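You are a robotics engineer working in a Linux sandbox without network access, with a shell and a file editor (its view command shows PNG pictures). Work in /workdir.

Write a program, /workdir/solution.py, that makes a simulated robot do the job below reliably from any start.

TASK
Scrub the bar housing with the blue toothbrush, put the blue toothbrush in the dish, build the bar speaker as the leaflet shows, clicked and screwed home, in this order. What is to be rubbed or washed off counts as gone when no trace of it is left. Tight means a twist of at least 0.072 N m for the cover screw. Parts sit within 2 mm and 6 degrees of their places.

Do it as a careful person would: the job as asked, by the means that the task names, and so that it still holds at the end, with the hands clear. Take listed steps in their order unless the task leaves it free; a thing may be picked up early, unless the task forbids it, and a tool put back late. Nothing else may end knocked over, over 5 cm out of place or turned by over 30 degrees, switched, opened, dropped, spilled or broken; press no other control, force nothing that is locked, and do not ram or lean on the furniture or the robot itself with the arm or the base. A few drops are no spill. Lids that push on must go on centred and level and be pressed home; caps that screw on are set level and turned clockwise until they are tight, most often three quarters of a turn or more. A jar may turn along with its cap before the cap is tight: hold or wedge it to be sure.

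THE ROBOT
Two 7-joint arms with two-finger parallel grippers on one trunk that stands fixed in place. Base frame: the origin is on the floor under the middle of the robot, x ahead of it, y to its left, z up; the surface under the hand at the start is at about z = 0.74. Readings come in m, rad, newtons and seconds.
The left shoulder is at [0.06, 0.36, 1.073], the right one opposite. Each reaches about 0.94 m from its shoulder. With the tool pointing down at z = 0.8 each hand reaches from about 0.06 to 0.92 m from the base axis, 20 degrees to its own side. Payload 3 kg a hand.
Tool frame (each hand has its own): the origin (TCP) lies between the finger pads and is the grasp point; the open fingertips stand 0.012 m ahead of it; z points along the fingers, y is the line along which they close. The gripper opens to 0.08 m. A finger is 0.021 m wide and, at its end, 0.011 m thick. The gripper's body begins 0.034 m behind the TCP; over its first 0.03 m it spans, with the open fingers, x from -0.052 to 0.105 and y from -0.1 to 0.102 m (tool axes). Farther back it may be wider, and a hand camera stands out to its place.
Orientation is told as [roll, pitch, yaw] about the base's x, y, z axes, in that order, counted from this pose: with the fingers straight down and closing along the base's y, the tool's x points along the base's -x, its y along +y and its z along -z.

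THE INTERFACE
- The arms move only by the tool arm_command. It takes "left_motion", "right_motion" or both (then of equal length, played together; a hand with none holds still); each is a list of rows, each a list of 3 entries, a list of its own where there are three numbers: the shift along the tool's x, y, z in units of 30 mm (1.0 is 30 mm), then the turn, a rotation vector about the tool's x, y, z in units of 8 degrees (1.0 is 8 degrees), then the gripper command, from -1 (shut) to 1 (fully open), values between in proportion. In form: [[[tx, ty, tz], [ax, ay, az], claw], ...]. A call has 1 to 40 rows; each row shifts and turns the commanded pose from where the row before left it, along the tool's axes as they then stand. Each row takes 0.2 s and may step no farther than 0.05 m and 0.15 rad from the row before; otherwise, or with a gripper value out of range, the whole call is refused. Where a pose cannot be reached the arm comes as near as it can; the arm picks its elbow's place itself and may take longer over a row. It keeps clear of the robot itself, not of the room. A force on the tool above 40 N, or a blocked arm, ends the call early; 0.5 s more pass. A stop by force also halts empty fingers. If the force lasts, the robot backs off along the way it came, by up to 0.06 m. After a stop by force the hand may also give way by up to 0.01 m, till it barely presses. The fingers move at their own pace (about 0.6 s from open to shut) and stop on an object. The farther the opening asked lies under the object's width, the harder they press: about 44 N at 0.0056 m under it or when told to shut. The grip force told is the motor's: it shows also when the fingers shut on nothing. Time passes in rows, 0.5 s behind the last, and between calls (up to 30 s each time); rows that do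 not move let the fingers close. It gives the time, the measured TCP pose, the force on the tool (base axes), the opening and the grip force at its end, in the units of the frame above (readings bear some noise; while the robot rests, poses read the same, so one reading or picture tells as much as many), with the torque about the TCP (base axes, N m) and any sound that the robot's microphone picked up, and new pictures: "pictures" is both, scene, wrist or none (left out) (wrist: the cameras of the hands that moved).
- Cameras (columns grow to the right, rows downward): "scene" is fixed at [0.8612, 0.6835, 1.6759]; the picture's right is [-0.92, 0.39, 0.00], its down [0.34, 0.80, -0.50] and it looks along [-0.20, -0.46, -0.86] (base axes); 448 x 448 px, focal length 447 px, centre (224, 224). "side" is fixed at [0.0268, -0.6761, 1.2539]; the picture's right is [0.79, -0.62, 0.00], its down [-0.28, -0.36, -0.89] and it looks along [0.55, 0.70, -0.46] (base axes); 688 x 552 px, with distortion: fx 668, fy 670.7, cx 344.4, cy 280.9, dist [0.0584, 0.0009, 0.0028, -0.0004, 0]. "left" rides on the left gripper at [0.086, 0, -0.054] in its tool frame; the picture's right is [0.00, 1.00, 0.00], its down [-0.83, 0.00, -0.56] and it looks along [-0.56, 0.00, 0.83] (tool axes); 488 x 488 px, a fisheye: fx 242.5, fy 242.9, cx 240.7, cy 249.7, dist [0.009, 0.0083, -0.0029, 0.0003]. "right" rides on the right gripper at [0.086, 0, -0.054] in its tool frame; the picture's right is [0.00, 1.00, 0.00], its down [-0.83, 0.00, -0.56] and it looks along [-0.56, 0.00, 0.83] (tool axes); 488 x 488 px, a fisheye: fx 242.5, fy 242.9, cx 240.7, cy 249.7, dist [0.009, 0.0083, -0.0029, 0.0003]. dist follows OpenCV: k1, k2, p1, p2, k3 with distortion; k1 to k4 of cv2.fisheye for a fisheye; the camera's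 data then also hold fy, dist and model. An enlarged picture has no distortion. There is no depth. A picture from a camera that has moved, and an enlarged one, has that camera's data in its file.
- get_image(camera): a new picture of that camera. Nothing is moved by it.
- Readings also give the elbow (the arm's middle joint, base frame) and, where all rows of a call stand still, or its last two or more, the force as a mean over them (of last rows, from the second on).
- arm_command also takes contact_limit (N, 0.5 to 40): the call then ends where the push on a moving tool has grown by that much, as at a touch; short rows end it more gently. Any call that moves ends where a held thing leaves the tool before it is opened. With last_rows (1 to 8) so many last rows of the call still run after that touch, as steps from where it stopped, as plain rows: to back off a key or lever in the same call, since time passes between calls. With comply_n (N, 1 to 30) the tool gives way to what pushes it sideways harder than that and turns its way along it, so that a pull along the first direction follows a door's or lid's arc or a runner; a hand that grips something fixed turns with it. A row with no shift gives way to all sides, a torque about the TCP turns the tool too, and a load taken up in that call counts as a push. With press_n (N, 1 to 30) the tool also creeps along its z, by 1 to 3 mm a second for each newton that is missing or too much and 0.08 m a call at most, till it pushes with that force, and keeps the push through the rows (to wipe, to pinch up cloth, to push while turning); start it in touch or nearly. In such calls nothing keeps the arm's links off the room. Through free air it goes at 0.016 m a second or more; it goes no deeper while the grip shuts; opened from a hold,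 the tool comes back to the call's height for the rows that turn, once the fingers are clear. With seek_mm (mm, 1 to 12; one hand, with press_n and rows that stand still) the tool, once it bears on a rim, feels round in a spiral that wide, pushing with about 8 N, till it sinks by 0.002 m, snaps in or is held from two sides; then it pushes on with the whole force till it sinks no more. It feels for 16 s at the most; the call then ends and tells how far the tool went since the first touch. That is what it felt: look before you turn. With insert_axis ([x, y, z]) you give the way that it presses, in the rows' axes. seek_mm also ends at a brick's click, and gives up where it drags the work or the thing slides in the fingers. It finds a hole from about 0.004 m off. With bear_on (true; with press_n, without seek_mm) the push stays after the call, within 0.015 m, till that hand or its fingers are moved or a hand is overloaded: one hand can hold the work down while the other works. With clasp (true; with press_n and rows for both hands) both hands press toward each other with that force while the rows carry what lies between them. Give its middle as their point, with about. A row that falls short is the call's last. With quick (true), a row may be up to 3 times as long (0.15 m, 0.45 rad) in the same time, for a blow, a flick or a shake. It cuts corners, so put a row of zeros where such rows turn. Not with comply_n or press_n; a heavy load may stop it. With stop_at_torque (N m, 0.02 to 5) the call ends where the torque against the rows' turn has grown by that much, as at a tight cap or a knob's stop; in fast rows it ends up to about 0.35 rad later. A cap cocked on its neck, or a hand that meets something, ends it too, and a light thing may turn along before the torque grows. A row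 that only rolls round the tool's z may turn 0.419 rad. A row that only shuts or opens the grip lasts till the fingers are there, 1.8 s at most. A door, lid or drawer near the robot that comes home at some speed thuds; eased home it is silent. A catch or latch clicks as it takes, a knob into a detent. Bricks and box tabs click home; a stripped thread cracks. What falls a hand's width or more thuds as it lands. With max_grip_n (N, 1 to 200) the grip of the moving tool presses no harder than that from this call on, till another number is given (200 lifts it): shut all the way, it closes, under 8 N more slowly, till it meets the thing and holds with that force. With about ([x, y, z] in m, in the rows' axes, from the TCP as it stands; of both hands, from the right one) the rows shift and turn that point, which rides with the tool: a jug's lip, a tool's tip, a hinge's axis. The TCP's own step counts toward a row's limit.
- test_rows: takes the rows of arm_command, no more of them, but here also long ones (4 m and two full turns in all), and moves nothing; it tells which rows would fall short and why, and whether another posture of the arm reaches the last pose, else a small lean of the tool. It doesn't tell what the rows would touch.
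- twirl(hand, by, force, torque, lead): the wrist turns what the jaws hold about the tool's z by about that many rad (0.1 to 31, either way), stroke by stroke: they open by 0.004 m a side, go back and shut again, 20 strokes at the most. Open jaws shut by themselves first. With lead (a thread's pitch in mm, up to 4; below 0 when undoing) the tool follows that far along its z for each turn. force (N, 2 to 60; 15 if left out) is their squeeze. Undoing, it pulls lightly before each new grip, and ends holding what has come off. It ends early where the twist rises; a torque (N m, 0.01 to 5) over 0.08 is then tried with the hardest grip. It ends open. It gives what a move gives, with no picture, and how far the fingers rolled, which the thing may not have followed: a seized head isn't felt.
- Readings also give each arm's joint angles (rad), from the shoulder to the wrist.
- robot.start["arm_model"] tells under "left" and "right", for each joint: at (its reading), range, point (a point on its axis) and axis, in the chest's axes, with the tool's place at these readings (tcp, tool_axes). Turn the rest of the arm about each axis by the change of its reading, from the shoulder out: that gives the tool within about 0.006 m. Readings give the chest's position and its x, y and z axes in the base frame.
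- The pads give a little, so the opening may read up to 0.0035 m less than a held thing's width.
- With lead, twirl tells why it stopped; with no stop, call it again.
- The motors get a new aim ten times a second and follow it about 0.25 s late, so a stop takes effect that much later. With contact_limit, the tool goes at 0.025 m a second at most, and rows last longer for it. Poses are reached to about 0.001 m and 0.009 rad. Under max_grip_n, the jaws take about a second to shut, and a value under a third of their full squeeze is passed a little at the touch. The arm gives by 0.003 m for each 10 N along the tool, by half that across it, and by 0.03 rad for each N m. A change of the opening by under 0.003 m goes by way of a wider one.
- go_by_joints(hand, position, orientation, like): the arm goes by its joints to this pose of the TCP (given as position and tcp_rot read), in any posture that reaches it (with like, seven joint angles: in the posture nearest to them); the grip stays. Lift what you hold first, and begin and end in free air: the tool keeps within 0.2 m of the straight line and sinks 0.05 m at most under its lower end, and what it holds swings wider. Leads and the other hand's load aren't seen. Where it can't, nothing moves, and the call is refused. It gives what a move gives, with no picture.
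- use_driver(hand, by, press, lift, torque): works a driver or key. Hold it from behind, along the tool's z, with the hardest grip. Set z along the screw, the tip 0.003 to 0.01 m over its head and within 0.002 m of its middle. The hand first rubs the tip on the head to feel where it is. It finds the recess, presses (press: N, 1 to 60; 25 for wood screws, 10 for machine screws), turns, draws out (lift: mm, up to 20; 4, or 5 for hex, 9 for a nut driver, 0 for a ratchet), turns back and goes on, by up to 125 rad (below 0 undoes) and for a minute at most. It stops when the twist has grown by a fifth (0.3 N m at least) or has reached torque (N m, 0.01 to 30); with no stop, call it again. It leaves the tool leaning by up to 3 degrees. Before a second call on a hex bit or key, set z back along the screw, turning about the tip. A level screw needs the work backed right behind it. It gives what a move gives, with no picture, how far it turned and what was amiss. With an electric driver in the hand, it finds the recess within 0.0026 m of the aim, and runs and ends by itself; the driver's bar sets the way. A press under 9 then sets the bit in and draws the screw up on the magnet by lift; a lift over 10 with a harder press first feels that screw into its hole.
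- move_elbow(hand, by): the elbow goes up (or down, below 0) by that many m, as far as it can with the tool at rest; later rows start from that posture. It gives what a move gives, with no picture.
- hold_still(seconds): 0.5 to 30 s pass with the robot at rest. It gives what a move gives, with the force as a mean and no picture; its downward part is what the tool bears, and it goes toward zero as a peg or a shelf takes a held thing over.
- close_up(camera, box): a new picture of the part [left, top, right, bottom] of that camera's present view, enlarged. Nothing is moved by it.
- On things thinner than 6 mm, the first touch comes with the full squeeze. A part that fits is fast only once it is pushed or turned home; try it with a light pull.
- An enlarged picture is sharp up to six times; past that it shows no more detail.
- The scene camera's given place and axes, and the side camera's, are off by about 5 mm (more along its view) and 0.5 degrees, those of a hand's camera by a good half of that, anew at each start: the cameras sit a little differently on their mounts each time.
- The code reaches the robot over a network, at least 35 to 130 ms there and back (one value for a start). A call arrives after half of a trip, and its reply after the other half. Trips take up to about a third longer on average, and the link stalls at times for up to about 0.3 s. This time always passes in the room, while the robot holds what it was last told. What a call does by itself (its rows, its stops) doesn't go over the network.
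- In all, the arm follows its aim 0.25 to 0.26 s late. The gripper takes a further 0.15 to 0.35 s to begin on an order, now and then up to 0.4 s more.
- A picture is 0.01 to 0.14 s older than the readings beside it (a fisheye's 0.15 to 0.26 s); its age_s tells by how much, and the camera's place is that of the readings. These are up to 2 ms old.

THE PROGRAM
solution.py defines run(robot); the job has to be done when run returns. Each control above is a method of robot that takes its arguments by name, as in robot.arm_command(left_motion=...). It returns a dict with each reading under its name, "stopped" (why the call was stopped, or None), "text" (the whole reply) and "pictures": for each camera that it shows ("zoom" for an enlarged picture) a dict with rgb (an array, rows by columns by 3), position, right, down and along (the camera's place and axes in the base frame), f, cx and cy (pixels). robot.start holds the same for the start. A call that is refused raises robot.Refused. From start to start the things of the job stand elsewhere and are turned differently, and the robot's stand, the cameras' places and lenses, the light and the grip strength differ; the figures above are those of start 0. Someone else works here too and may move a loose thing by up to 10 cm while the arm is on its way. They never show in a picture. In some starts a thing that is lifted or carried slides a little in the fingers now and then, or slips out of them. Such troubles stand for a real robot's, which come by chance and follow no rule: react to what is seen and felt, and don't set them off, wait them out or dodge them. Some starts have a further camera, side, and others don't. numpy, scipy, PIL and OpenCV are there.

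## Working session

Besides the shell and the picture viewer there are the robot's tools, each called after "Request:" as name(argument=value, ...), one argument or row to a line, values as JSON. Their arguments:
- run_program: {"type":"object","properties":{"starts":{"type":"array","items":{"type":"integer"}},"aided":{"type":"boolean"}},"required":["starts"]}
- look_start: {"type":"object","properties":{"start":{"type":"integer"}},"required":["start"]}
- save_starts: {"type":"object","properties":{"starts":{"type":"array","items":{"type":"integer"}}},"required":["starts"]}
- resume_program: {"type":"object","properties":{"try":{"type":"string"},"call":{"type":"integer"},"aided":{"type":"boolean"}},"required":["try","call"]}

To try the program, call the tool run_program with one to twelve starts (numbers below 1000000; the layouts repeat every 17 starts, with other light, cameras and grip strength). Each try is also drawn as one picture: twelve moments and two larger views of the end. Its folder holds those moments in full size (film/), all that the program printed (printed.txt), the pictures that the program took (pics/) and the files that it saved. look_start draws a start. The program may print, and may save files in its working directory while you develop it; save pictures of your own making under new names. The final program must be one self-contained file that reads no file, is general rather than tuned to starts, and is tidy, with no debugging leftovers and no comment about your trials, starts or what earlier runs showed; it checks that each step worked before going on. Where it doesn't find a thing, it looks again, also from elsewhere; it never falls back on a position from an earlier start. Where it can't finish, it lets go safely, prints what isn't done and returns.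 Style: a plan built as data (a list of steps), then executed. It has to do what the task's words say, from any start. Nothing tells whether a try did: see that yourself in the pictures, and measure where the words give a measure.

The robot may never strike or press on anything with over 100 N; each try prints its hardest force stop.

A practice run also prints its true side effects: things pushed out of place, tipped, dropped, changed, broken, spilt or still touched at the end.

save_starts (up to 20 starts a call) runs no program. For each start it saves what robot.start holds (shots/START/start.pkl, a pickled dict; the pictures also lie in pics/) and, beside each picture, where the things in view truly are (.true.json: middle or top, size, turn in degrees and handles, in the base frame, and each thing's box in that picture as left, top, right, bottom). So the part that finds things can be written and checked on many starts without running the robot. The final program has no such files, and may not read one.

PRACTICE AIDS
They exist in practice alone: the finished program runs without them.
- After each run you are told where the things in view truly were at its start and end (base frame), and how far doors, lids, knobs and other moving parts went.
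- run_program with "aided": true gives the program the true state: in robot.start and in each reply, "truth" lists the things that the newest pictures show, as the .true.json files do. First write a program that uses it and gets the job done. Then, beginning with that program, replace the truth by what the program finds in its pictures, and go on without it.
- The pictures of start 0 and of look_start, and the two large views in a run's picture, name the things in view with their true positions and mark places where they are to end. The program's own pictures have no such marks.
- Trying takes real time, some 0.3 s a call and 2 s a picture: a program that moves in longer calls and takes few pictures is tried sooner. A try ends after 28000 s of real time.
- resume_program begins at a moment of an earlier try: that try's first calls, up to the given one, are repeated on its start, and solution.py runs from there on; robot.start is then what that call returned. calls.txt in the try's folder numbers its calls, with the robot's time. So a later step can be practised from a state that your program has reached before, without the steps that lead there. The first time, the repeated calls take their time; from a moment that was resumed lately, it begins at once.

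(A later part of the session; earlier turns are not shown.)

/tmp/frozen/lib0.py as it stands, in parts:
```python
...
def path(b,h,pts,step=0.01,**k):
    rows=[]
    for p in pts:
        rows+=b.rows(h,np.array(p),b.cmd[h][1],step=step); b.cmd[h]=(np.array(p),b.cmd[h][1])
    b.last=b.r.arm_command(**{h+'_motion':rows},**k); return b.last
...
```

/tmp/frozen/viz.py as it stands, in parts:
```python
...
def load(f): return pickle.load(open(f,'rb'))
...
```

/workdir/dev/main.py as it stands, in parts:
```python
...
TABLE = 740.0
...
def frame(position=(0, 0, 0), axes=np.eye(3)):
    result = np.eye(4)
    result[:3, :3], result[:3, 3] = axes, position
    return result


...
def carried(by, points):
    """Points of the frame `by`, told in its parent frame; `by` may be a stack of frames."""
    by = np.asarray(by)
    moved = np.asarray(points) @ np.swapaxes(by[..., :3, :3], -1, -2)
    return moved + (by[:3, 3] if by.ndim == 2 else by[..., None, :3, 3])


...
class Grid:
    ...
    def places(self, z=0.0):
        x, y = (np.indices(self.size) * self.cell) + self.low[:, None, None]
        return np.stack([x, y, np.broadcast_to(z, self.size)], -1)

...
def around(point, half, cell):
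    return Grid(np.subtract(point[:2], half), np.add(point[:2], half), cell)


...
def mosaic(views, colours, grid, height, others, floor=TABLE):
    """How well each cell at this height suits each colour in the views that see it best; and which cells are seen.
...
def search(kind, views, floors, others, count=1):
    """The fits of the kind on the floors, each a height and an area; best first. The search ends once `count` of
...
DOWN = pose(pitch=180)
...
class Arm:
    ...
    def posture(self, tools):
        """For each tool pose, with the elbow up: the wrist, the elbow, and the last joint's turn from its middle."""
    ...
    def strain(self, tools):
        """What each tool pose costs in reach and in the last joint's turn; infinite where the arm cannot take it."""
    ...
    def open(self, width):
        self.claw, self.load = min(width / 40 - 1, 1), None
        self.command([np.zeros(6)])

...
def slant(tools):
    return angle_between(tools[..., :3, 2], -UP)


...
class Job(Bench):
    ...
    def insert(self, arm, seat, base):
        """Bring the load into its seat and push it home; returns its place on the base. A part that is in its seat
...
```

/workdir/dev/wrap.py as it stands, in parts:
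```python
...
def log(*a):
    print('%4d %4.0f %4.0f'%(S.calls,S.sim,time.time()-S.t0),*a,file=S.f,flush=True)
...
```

View /tmp/a.png

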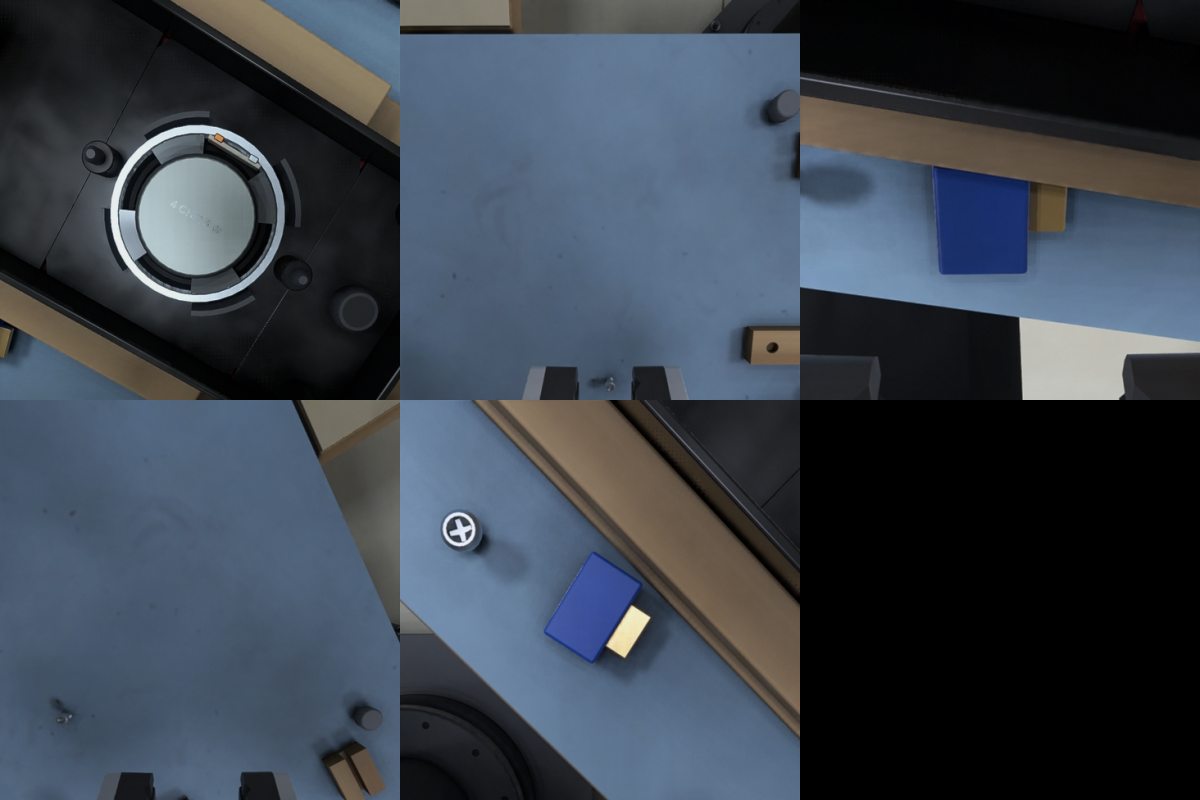

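```bash
cd /workdir; export OMP_NUM_THREADS=1; cat > /tmp/w.py <<'P'
import sys,glob,pickle,re; sys.path.insert(0,'/workdir/dev')
import wrap; from wrap import *
job=pickle.load(open('runs/069_start33/s22.pkl','rb'))[0]
rows=[]
for d in sorted(glob.glob('runs/06[789]_start*')):
    for l in open(d+'/log.txt'):
        m=re.search(r'\. (arm|go_) ([lr]) .*?\[(.*?)\] \[(.*?)\] F.* q(-?\d+),(-?\d+),(-?\d+)(.*)',l)
        if m:
            a=job.left if m[2]=='l' else job.right
            p=np.array(m[3].split(),float)+(0,0,740); r=np.array(m[4].split(),float)
            T=frame(p,Rotation.from_euler('xyz',r,degrees=True).as_matrix())@DOWN
            w,e,t=a.posture(T); s=np.array([1,-a.side,1])
            rows.append((d[5:8]+d[-2:],int(l.split()[0]),m[2],w*s,e*s,t,[int(x) for x in m.groups()[4:7]],m[8],slant(T),a.strain(T)))
print(len(rows))
for r in rows:
    if 'out of reach' in r[7] and r[1]<(448 if r[0]=='06957' else 381 if r[0]=='06965' else 1156 if r[0]=='06933' else 9999): print('FAIL',r[:3],r[3],r[4],'%.0f'%r[5],r[6],'sl%.0f'%r[8],re.findall(r'\(row \d+: ([^;(]*)',r[7]))
seen=set()
for r in sorted(rows,key=lambda r:-abs(r[6][0])):
    k=(r[0],r[1]//25)
    if abs(r[6][0])>72 and 'out of' not in r[7] and k not in seen: seen.add(k); print(r[:3],r[3],r[4],'%.0f'%r[5],r[6],'sl%.0f'%r[8])
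W=np.array([r[3] for r in rows]); 
for lo in range(-100,350,50):
    m=(W[:,1]>lo)&(W[:,1]<=lo+50)
    if m.any(): print('wrist y',lo,m.sum(),np.quantile(W[m,0],[0,.02,.1,.5]))
print(pickle.load(open('shots/0/start.pkl','rb'))['arm_model']['right'])
P
python3 /tmp/w.py | cut -c1-1200 | head -70; grep -rh -A6 "test_rows" runs/0*/printed.txt | head -20;  awk '$1>=1000 && $1<=1069' runs/069_start33/log.txt | grep "grasp\|search" | cut -c1-110
```

```text
10191
FAIL ('06726', 374, 'r') [ 470.5 -362.8  997.8] [ 261.8 -361.4 1330.2] 101 [-21, 29, 14] sl28 ['joint 6 at its end ']
FAIL ('06726', 388, 'r') [ 472.8 -366.8  997.5] [ 263.1 -363.4 1329.2] 104 [-19, 29, 10] sl28 ['joint 6 at its end ']
FAIL ('06726', 403, 'r') [ 472.1 -364.5  994.8] [ 264.7 -362.3 1327.9] 101 [-17, 29, 9] sl28 ['joint 6 at its end ']
FAIL ('06933', 1069, 'r') [ 299.4 -225.6 1025.7] [ 154.6 -307.  1381.4] 32 [138, 82, -61] sl58 ["the arm would meet the robot's body"]
FAIL ('06933', 1090, 'r') [ 299.4 -226.8 1025.9] [ 154.3 -307.6 1381.6] 31 [137, 82, -61] sl58 ["the arm would meet the robot's body"]
FAIL ('06933', 1111, 'r') [ 301.4 -231.3 1027.1] [ 153.7 -310.1 1382.2] 32 [137, 81, -61] sl58 ["the arm would meet the robot's body"]
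FAIL ('06933', 1132, 'r') [ 303.2 -225.  1019.2] [ 163.6 -302.6 1377.7] 20 [136, 83, -60] sl58 ["the arm would meet the robot's body"]
FAIL ('06933', 1154, 'r') [ 302.9 -220.1 1018.9] [ 163.9 -300.2 1377.1] 19 [136, 83, -61] sl59 ["the arm would meet the robot's body"]
FAIL ('06933', 1155, 'r') [ 349.4 -387.2  986. ] [ 221.4 -375.2 1356.9] 47 [-22, 25, 17] sl14 ['joint 5, 7 at its end ']
FAIL ('06957', 447, 'r') [ 179.2 -132.7 1023.2] [ 107.2 -270.1 1383.7] -146 [98, 12, -64] sl24 ["the arm would meet the robot's body"]
FAIL ('06965', 380, 'r') [ 442.2 -116.3 1029.4] [ 229.9 -251.7 1330.5] 83 [48, 42, -11] sl23 ['joint 5, 6 at its end ']
('06938', 636, 'r') [ 252.7 -326.7 1076.6] [  31.6 -365.1 1398.6] 20 [140, 36, -112] sl0
('06938', 193, 'r') [ 431.8 -569.  1259.1] [ 110.7 -388.6 1394.7] -16 [-139, 12, 112] sl0
('06944', 89, 'l') [ 326.7  -95.7 1144.5] [ 110.4 -310.1 1392.2] -39 [138, 29, -96] sl45
('06957', 399, 'r') [ 245.7   38.7 1048.7] [ 136.9 -195.1 1344.6] -5 [137, 55, -69] sl24
('06933', 1131, 'r') [ 320.7 -247.  1030.1] [ 159.9 -316.8 1381.3] 34 [131, 74, -64] sl54
('06933', 1153, 'r') [ 322.3 -246.5 1030.2] [ 160.6 -316.5 1381. ] 34 [130, 74, -64] sl54
('06938', 382, 'r') [ 334.2  -68.6 1036.6] [ 175.3 -237.5 1353.3] -125 [113, 35, -57] sl20
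('06957', 443, 'r') [ 280.5 -172.7 1011.2] [ 161.7 -273.6 1371.4] 58 [111, 23, -64] sl24
('06965', 373, 'r') [417.  -83.9 955.4] [ 253.9 -210.1 1289.3] -15 [109, 89, -62] sl63
('06965', 375, 'r') [417.1 -84.1 955.5] [ 253.9 -210.3 1289.4] -15 [109, 89, -62] sl63
('06938', 370, 'r') [ 336.8  -72.5 1011.8] [ 189.2 -225.8 1341.6] -124 [108, 37, -50] sl20
('06957', 400, 'r') [ 245.1   38.5 1048.9] [ 136.5 -195.3 1344.8] -5 [103, 24, -38] sl24
('06975', 84, 'l') [ 431.2 -104.6 1037.4] [ 220.8 -249.4 1335.5] -17 [101, 59, -74] sl45
('06944', 244, 'l') [ 279.9 -422.  1023. ] [ 142.4 -383.1 1388.6] -40 [-100, 3, 81] sl6
('06957', 451, 'r') [ 180.2 -134.1 1023.5] [ 107.3 -271.2 1384. ] -146 [98, 12, -63] sl24
('06957', 475, 'r') [ 180.3 -134.1 1023.5] [ 107.4 -271.2 1384. ] -146 [98, 13, -65] sl24
('06957', 500, 'r') [ 180.3 -134.1 1023.5] [ 107.4 -271.2 1384. ] -146 [98, 13, -65] sl24
('06957', 526, 'r') [ 180.3 -134.1 1023.5] [ 107.4 -271.2 1384. ] -146 [98, 13, -65] sl24
('06957', 550, 'r') [ 180.3 -134.1 1023.5] [ 107.4 -271.2 1384. ] -146 [98, 13, -65] sl24
('06957', 575, 'r') [ 180.3 -134.1 1023.5] [ 107.4 -271.2 1384. ] -146 [98, 13, -65] sl24
('06938', 654, 'r') [ 306.2  113.3 1027.6] [ 172.2 -144.4 1291.6] 49 [96, 40, -35] sl24
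('06933', 87, 'l') [ 379.   -97.9 1128.7] [ 146.3 -289.1 1380.3] -41 [94, 10, -57] sl46
('06957', 91, 'l') [ 330.3  -95.7 1130.2] [ 119.5 -301.9 1389.2] -36 [94, 1, -51] sl45
('06957', 103, 'l') [ 329.  -114.8 1130.7] [ 112.7 -312.  1392.1] -35 [94, -3, -52] sl46
('06723', 86, 'l') [ 342.4  -91.8 1099.1] [ 143.1 -281.1 1379.2] -28 [93, 10, -51] sl45
('06979', 623, 'r') [461.9 -53.4 994.9] [ 255.2 -211.2 1288.9] -2 [92, 68, -48] sl62
('06979', 625, 'r') [461.2 -53.6 998.9] [ 253.3 -212.5 1291.5] -1 [92, 67, -49] sl62
('06725', 372, 'r') [ 349.8 -124.3 1067.7] [ 159.3 -279.3 1373.8] 12 [81, 11, -42] sl24
('06843', 330, 'r') [ 431.  -222.   999.3] [ 242.  -292.4 1336. ] 47 [78, 38, -55] sl31
('06933', 881, 'r') [ 281.3  160.2 1029.7] [ 161.  -122.7 1273.8] 48 [78, 38, -14] sl24
('06944', 679, 'l') [ 330.   -54.6 1013.8] [ 185.3 -218.3 1339.8] 101 [78, 24, -30] sl26
('06938', 517, 'l') [ 329.1   -4.3 1013.3] [ 185.5 -194.1 1325.4] 102 [77, 27, -25] sl26
('06933', 1117, 'r') [ 344.7 -417.4 1043.1] [ 155.8 -379.4 1385. ] 37 [76, 22, -76] sl24
('06944', 881, 'r') [ 236.9  161.2 1031.9] [ 140.3 -123.6 1284. ] 42 [76, 35, -6] sl24
('06938', 785, 'r') [ 240.8  114.3 1033.3] [ 141.  -147.7 1308. ] 41 [74, 30, -6] sl24
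('06975', 663, 'r') [ 324.6  162.1 1025.7] [ 181.8 -119.9 1258.4] 52 [74, 42, -14] sl24
('06723', 139, 'l') [ 337.   -92.8 1097.7] [ 140.8 -282.1 1380.1] -21 [73, 7, -29] sl49
('06839', 296, 'r') [ 324.1  164.  1025.8] [ 181.5 -119.  1257.4] 52 [73, 42, -12] sl24
('06842', 257, 'r') [189.4 172.7 922.3] [ 129.   -76.2 1219.7] -4 [73, 49, 5] sl75
('06944', 815, 'r') [ 304.   162.5 1028.2] [ 171.8 -120.7 1265.6] 50 [73, 40, -10] sl24
wrist y -100 723 [266.5 279.2 342.3 493.9]
wrist y -50 607 [289.8 320.4 353.2 475. ]
wrist y 0 495 [245.1 312.  357.9 452.9]
wrist y 50 356 [274.1 357.2 376.6 470.6]
wrist y 100 273 [240.8 327.  360.5 462.6]
wrist y 150 342 [188.8 190.6 332.3 425.4]
wrist y 200 28 [272.5 306.7 339.2 375.7]
wrist y 250 7 [288.3 288.4 288.9 291.4]
{'at': [0.22462, -0.10804, 0.09617, 2.20278, 0.01204, 1.04632, 0.31433], 'range': [[-2.86234, 2.86234], [-1.72788, 1.72788], [-2.86234, 2.86234], [0.10472, 3.03687], [-2.86234, 2.86234], [-0.57596, 3.12414], [-3.64774, 2.07694]], 'point': [[0.06, -0.36, 0.0], [0.06, -0.36, 0.0], [0.0268, -0.3676, 0.3142], [0.1046, -0.3417, 0.323], [0.4597, -0.2253, 0.2021], [0.4597, -0.2253, 0.2021], [0.5434, -0.1981, 0.0951]], 'axis': [[0.0, 0.0, 1.0], [-0.2227, 0.9749, 0.0], [-0.1051, -0.024, 0.9942], [-0.3147, 0.9491, -0.0103], [0.8232, 0.2675, -0.5007], [-0.309, 0.9511, 0.0], [0.0001, 0.0001, -1.0]], 'slides': [False, False, False, False, False, False, False], 'tcp': [0.5434, -0.1981, -0.0049], 'tool_axes': [[-1.0, 0.0002, -0.0001], [0.0002, 1.0, 0.0001], [0.0001, 0.0001, -1.0]]}
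1012 1991 3584   search screw | [ 735.5 -315.2    2.5   78.8   -0.    19.2] e0.62 c0.70 q0.42 | [ 710.  -306.1
1012 1991 3585   grasp screw right none
1012 1991 3585   grasp screw left none
1025 2016 3635   search screw | [ 740.5 -340.     2.5   79.    -0.    25.6] e0.57 c0.69 q0.38 | [ 709.3 -334.9
1025 2016 3636   grasp screw right [  0.   11.3  15.9   0.  -38.  -90. ] open 19 cost 15.7
1036 2043 3684   grasp screw right none
1036 2043 3685   grasp screw left none
1039 2051 3695   grasp screw right none
1039 2051 3695   grasp screw left none
1039 2051 3696   grasp screw right [  0.   11.7  14.4   0.  -45.  -90. ] open 19 cost 17.2
1060 2088 3748   search screw | [ 482.8 -480.4    2.4   78.4    0.   -11.7] e0.63 c0.70 q0.41 v189
1060 2088 3749   grasp screw right [ 0.   8.8 17.9 -0.  75.  90. ] open 19 cost 14.5
```

```bash
cd /workdir; cp -r src dev/src_ctx17a; export OMP_NUM_THREADS=1; awk '$1>=678 && $1<=700' runs/069_start79/log.txt | grep -v "hol r\|hol l\|pic v" | cut -c1-150; echo;  awk '$1>=392 && $1<=427' runs/069_start44/log.txt | grep -v "hol r\|hol l\|pic v" | cut -c1-140 | head -24; echo; awk '$1>=155 && $1<=194' runs/069_start33/log.txt | grep -v "hol r\|hol l\|pic v" | cut -c1-140 | head -16
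cat > /tmp/h.py <<'P'
import sys,glob,pickle,re; sys.path.insert(0,'/workdir/dev')
import wrap; from wrap import *
for d in sorted(glob.glob('runs/06[79]_start*')):
    out=[]
    for f in sorted(glob.glob(d+'/v/f*_dish.pkl'))[:6]:
        g,names,others,fit=pickle.load(open(f,'rb'))
        if len(names)==1 and not g:
            v=pickle.load(open(d+'/v/'+names[0]+'.pkl','rb'))
            try: v.tint
            except Exception as e: print(e); raise
            dish=fit.body; grid = around(dish.middle, 130, 1)
            within = (np.abs(carried(inv(dish.pose), grid.places())[..., :2]) < (31, 115)).all(-1)
            out.append((names[0],int((mosaic([v], ["blue"], grid, TABLE + 12, [])[0]["blue"][within] > 0.5).sum())))
    print(d[5:],out)
P
python3 /tmp/h.py
```

```text
 678 1466 2724    . arm l 5 [641.6  89.6 127.5] [  0.1  23.8 -59.8] F [-0.6  0.8 -0.1] o32.0 q30,42,-3 
 680 1467 2727   search clamp | [611.8 139.6  21.3  -0.   -0.1 176.5] e0.20 c0.85 q0.10 v138
 681 1470 2729    . arm l 6 [641.9  89.4 274.8] [  0.1  23.7 -59.8] F [1.3 0.2 0. ] o32.0 q30,33,-2 
 683 1472 2736   search clamp | [579.5 131.8  12.5   0.    0.    0.7] e0.48 c0.86 q0.43 | [499.5  75.9   0.   -0.    0.    0.3] e0.39 c0.73 q0.18 | [6
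 684 1477 2740    . arm l 7 [607.6  81.6 107.1] [  0.1  23.8 -59.8] F [ 0.6 -0.2 -0.3] o32.0 q32,39,-3 
 686 1479 2744   search clamp | [576.9 125.5  21.8   0.   -0.   -3.8] e0.38 c0.14 q0.08 v140
 687 1483 2747    . arm l 12 [691.1 440.8  95.7] [  0.   23.8 -59.8] F [ 0.   0.1 -0.3] o32.0 q8,40,-12 
 689 1484 2751   search clamp | [663.4 488.9  -0.    0.    0.  142.1] e0.92 c0.99 q0.92 v141
 689 1484 2752   grasp clamp left [-0.  -0.  26.8  0.  -0.  90. ] open 26 cost 1.4
 690 1487 2754    . arm l 1 [691.1 440.6  95.7] [  0.1  23.8 -59.8] F [-0.1 -0.5 -0.3] o25.6 q8,40,-12 
 691 1490 2756    . arm l 10 [663.7 487.6  67. ] [   0.2    0.3 -127.9] F [0.2 0.3 0.6] o25.6 q-22,35,10 
 693 1491 2760   fit clamp [663.3 488.8   0.    0.   -0.  142.1] d [-0.1 -0.1  0.  -0.   0.  -0. ] e0.85 c0.99 o1.00 n1475  v141 v142
 694 1492 2761    . arm l 1 [662.9 489.5  56.9] [   0.2    0.3 -127.8] F [-0.3 -0.2 -0.5] o25.6 q-22,36,10 
 695 1494 2763    . arm l 7 conta=4 [663.6 488.7  26.6] [   0.2    0.3 -127.8] F [ 0.5  0.7 -0.5] o25.6 q-21,40,9 
 696 1496 2764    . arm l 1 [663.6 488.8  26.5] [  -0.1   -0.1 -127.8] F [ 0.5  0.1 -0.4] o15.3 q-21,40,9 
 698 1501 2771    . arm l 15 [613.2 138.1  88.8] [  0.1  -0.1 -89.8] F [-0.5 -0.3 -0.5] o15.3 q14,29,8 
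 699 1502 2773    . arm l 4 conta=6 [614.2 137.3  79.5] [  0.1   0.  -89.8] F [-0.5  0.6  0.6] o15.3 q14,31,7 TOUCH heard: snap
 700 1503 2775    . arm l 1 [614.2 136.5  93.5] [  0.    0.  -89.8] F [-0.6  0.6  0. ] o15.3 q14,29,8 
 700 1503 2775 SETBACK the left hand met something on its way down

 393  843 1681    . arm l 22 [414.9 186.2  81. ] [   0.1    0.2 -149.7] F [-0.4  1.  -0.9] o34.6 q-9,9,32 
 394  844 1683    . arm l 3 conta=6 [414.9 186.1  69.8] [   0.1    0.2 -150.2] F [-0.7  0.7 -1.5] o34.6 q-7,12,28 
 396  846 1687   fit driver [416.4 187.3  42.7  -1.3   2.6  -0.1] d [ 1.   0.8 -0.2 -1.2  2.8  0.1] e0.61 c0.61 o1.00 n2186  v076
 396  846 1687   fit housing [414.2  68.8   0.1   0.    0.   -0.3] d [-0.1 -0.2 -0.  -0.  -0.  -0.1] e0.56 c0.90 o1.00 n2580  v076
 397  848 1689    . arm l 2 [412.4 185.4  69.6] [   0.4    3.  -150.2] F [-0.7  0.1 -1.1] o34.6 q-2,11,23 
 398  850 1693    . arm l 7 conta=3 [411.9 185.6  50.4] [   0.4    3.  -150.2] F [-1.  -0.2  0.5] o34.6 q2,15,17 TOUCH
 399  852 1698    . arm l 8 press=3 [412.  185.7  49.7] [   0.4    3.  -150.2] F [0.8 0.1 4. ] o34.6 q2,15,17 
 400  869 1737    . arm l 8 press=3 seek_=3 [416.2 188.   51.2] [   0.2    3.6 -146.6] F [-0.3 -0.3 -0.3] o34.6 q3,15,16  the left tool went
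 401  885 1773    . arm l 8 press=3 seek_=3 [413.3 189.8  48. ] [   0.3    3.8 -146.5] F [ 0.8 -0.7  0.4] o34.6 q4,16,15  the left tool went
 403  887 1777    . arm l 1 [413.3 189.9  57.4] [   0.3    3.8 -146.4] F [-0.4  0.  -0.2] o34.6 q2,14,18 
 404  889 1780    . arm l 5 [411.8 185.9  82.7] [   0.6    2.8 -150. ] F [ 0.   0.7 -1. ] o34.6 q-5,8,27 
 405  890 1782    . arm l 3 conta=6 [411.8 185.7  69.3] [   0.5    2.8 -150.6] F [-0.7  0.8 -0.3] o34.6 q-3,11,23 
 407  892 1785   fit driver [412.7 186.3  42.   -2.2   3.4   1. ] d [-1.9 -0.9 -0.2 -2.   3.3  1.5] e0.69 c0.59 o1.00 n2196  v077
 407  892 1786   fit housing [414.4  71.2   0.1   0.    0.    0.2] d [ 0.2  2.5 -0.  -0.  -0.   0.5] e0.56 c0.87 o1.00 n2584  v077
 408  893 1787    . arm l 2 [412.4 187.6  69.5] [   0.2    6.9 -151.4] F [-0.1 -0.1 -0.7] o34.6 q4,11,16 
 409  896 1790    . arm l 7 conta=3 [411.2 187.4  49.9] [   0.2    6.9 -151.4] F [-0.1 -0.5 -0.6] o34.6 q8,15,11 
 410  897 1793    . arm l 5 conta=3 [411.4 187.   49.2] [   0.2    6.9 -151.3] F [-0.2  0.5 -0.7] o34.6 q8,15,11 TOUCH
 411  899 1797    . arm l 8 press=3 [411.6 187.1  48.4] [   0.2    6.8 -151.3] F [0.1 0.9 0.1] o34.6 q8,15,11 
 412  913 1830    . arm l 8 press=3 seek_=3 [411.2 186.   48. ] [   0.8    7.3 -149.5] F [ 0.8 -0.8  0.3] o34.6 q9,16,9  the left tool went 
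 413  923 1852    . arm l 8 press=3 seek_=3 [411.2 188.4  47.7] [   0.8    7.1 -148. ] F [ 0.2 -0.5  0.5] o34.6 q9,15,9  the left tool went 
 415  925 1857    . arm l 1 [411.6 189.   57.3] [   0.8    7.1 -147.9] F [ 0.7 -1.  -0.4] o34.6 q7,13,12 
 416  927 1860    . arm l 5 [412.7 188.3  81.2] [   0.2    6.8 -151.3] F [-0.2  0.  -0.8] o34.6 q2,8,19 
 417  928 1862    . arm l 3 conta=6 [411.2 187.3  69.6] [   0.1    6.7 -151.3] F [-0.3 -0.7 -1.8] o34.6 q4,11,17 
 419  930 1865   fit driver [412.8 188.4  42.7  -1.    2.3   1.2] d [-1.1 -0.5 -0.2 -1.   2.2  0.8] e0.67 c0.52 o1.00 n2222  v078

 155  408 1081    . arm r 25 [462.9 127.8  77.4] [ 0.   0.2 90.1] F [-0.5 -0.5 -1.1] o63.1 q25,39,27 
 156  410 1083    . arm r 5 conta=6 [463.4 124.7  53.2] [ 0.   0.2 90.1] F [ 0.2 -0.5 -0.3] o63.1 q25,42,26 
 158  412 1086   fit battery [463.6 125.   30.6  -6.7  -0.7  -0.3] d [ 0.2  0.7  0.8 -6.7 -0.6 -0.3] e0.67 c0.65 o0.70 n630  v035
 158  412 1087   fit housing [463.8  70.5   0.   -0.    0.   -0.1] d [-0.3  0.9 -0.  -0.  -0.   0. ] e0.55 c0.82 o1.00 n4661  v035
 159  413 1088    . arm r 2 [463.9 122.8  53.3] [ 0.8 -6.5 90.1] F [ 0.  -0.3 -0.2] o63.1 q21,41,28 
 160  414 1090    . arm r 4 conta=3 [464.1 122.7  44.4] [ 0.8 -6.5 90.1] F [-0.3  0.3  0.4] o63.1 q21,43,28 
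 161  416 1092    . arm r 7 conta=3 [463.6 123.4  37.4] [ 0.8 -6.5 90.1] F [0.2 0.3 0. ] o63.1 q22,43,27 TOUCH
 162  418 1096    . arm r 8 press=3 [463.7 123.1  37.4] [ 0.7 -6.5 90.1] F [0.  1.1 0.7] o63.1 q22,43,27 
 163  435 1117    . arm r 8 press=3 seek_=3 [466.9 124.1  37.2] [ 0.4 -6.2 89.7] F [ 0.  -0.5  2.5] o63.1 q23,43,26  the right tool went sin
 164  443 1128    . arm r 8 press=3 seek_=3 [463.2 125.2  37.2] [ 0.6 -5.9 89.6] F [ 0.  -0.5  0.8] o63.1 q23,43,26  the right tool went sin
 166  444 1130    . arm r 1 [463.7 125.5  47.5] [ 0.7 -5.9 89.6] F [ 1.4  0.3 -1.1] o63.1 q23,42,27 
 167  446 1133    . arm r 2 [463.1 126.4 127.7] [ 0.7 -5.9 89.6] F [-0.5  0.4 -0.8] o63.1 q18,33,33 
 168  447 1135    . go_ r 0 [462.8 126.  127.8] [ 1.  -5.9 89.6] F [-0.6 -0.7 -0.6] o63.1 q37,29,13 
 169  449 1137    . arm r 4 [463.7 122.8  77.6] [ 0.3 -6.3 90.2] F [ 1.3 -0.2 -1.1] o63.1 q38,34,12 
 170  450 1139    . arm r 5 conta=6 [465.1 123.9  54. ] [ 0.3 -6.3 90.2] F [ 0.5 -0.2  0.8] o63.1 q38,37,11 
 172  452 1143   fit battery [465.1 126.7  31.6  -0.3  -0.5  -0.2] d [ 0.  -0.  -0.  -0.1 -0.1 -0.1] e0.75 c0.52 o1.00 n655  v036
067_start20 [('v030', 0), ('v032', 292)]
067_start23 []
067_start24 []
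067_start25 []
067_start26 []
067_start29 []
067_start30 []
067_start31 []
067_start45 [('v030', 0), ('v031', 0), ('v032', 0), ('v033', 0), ('v034', 0), ('v035', 0)]
069_start33 [('v030', 0), ('v032', 304)]
069_start36 [('v030', 0), ('v032', 295)]
069_start37 [('v030', 0), ('v032', 281)]
069_start38 [('v030', 0), ('v032', 318)]
069_start44 [('v030', 0), ('v032', 297)]
069_start49 [('v030', 0), ('v032', 284)]
069_start57 [('v030', 0), ('v032', 294)]
069_start65 [('v030', 0), ('v032', 282)]
069_start75 [('v030', 0), ('v032', 280)]
069_start79 [('v030', 0), ('v032', 113), ('v033', 113), ('v037', 120), ('v041', 110)]
```

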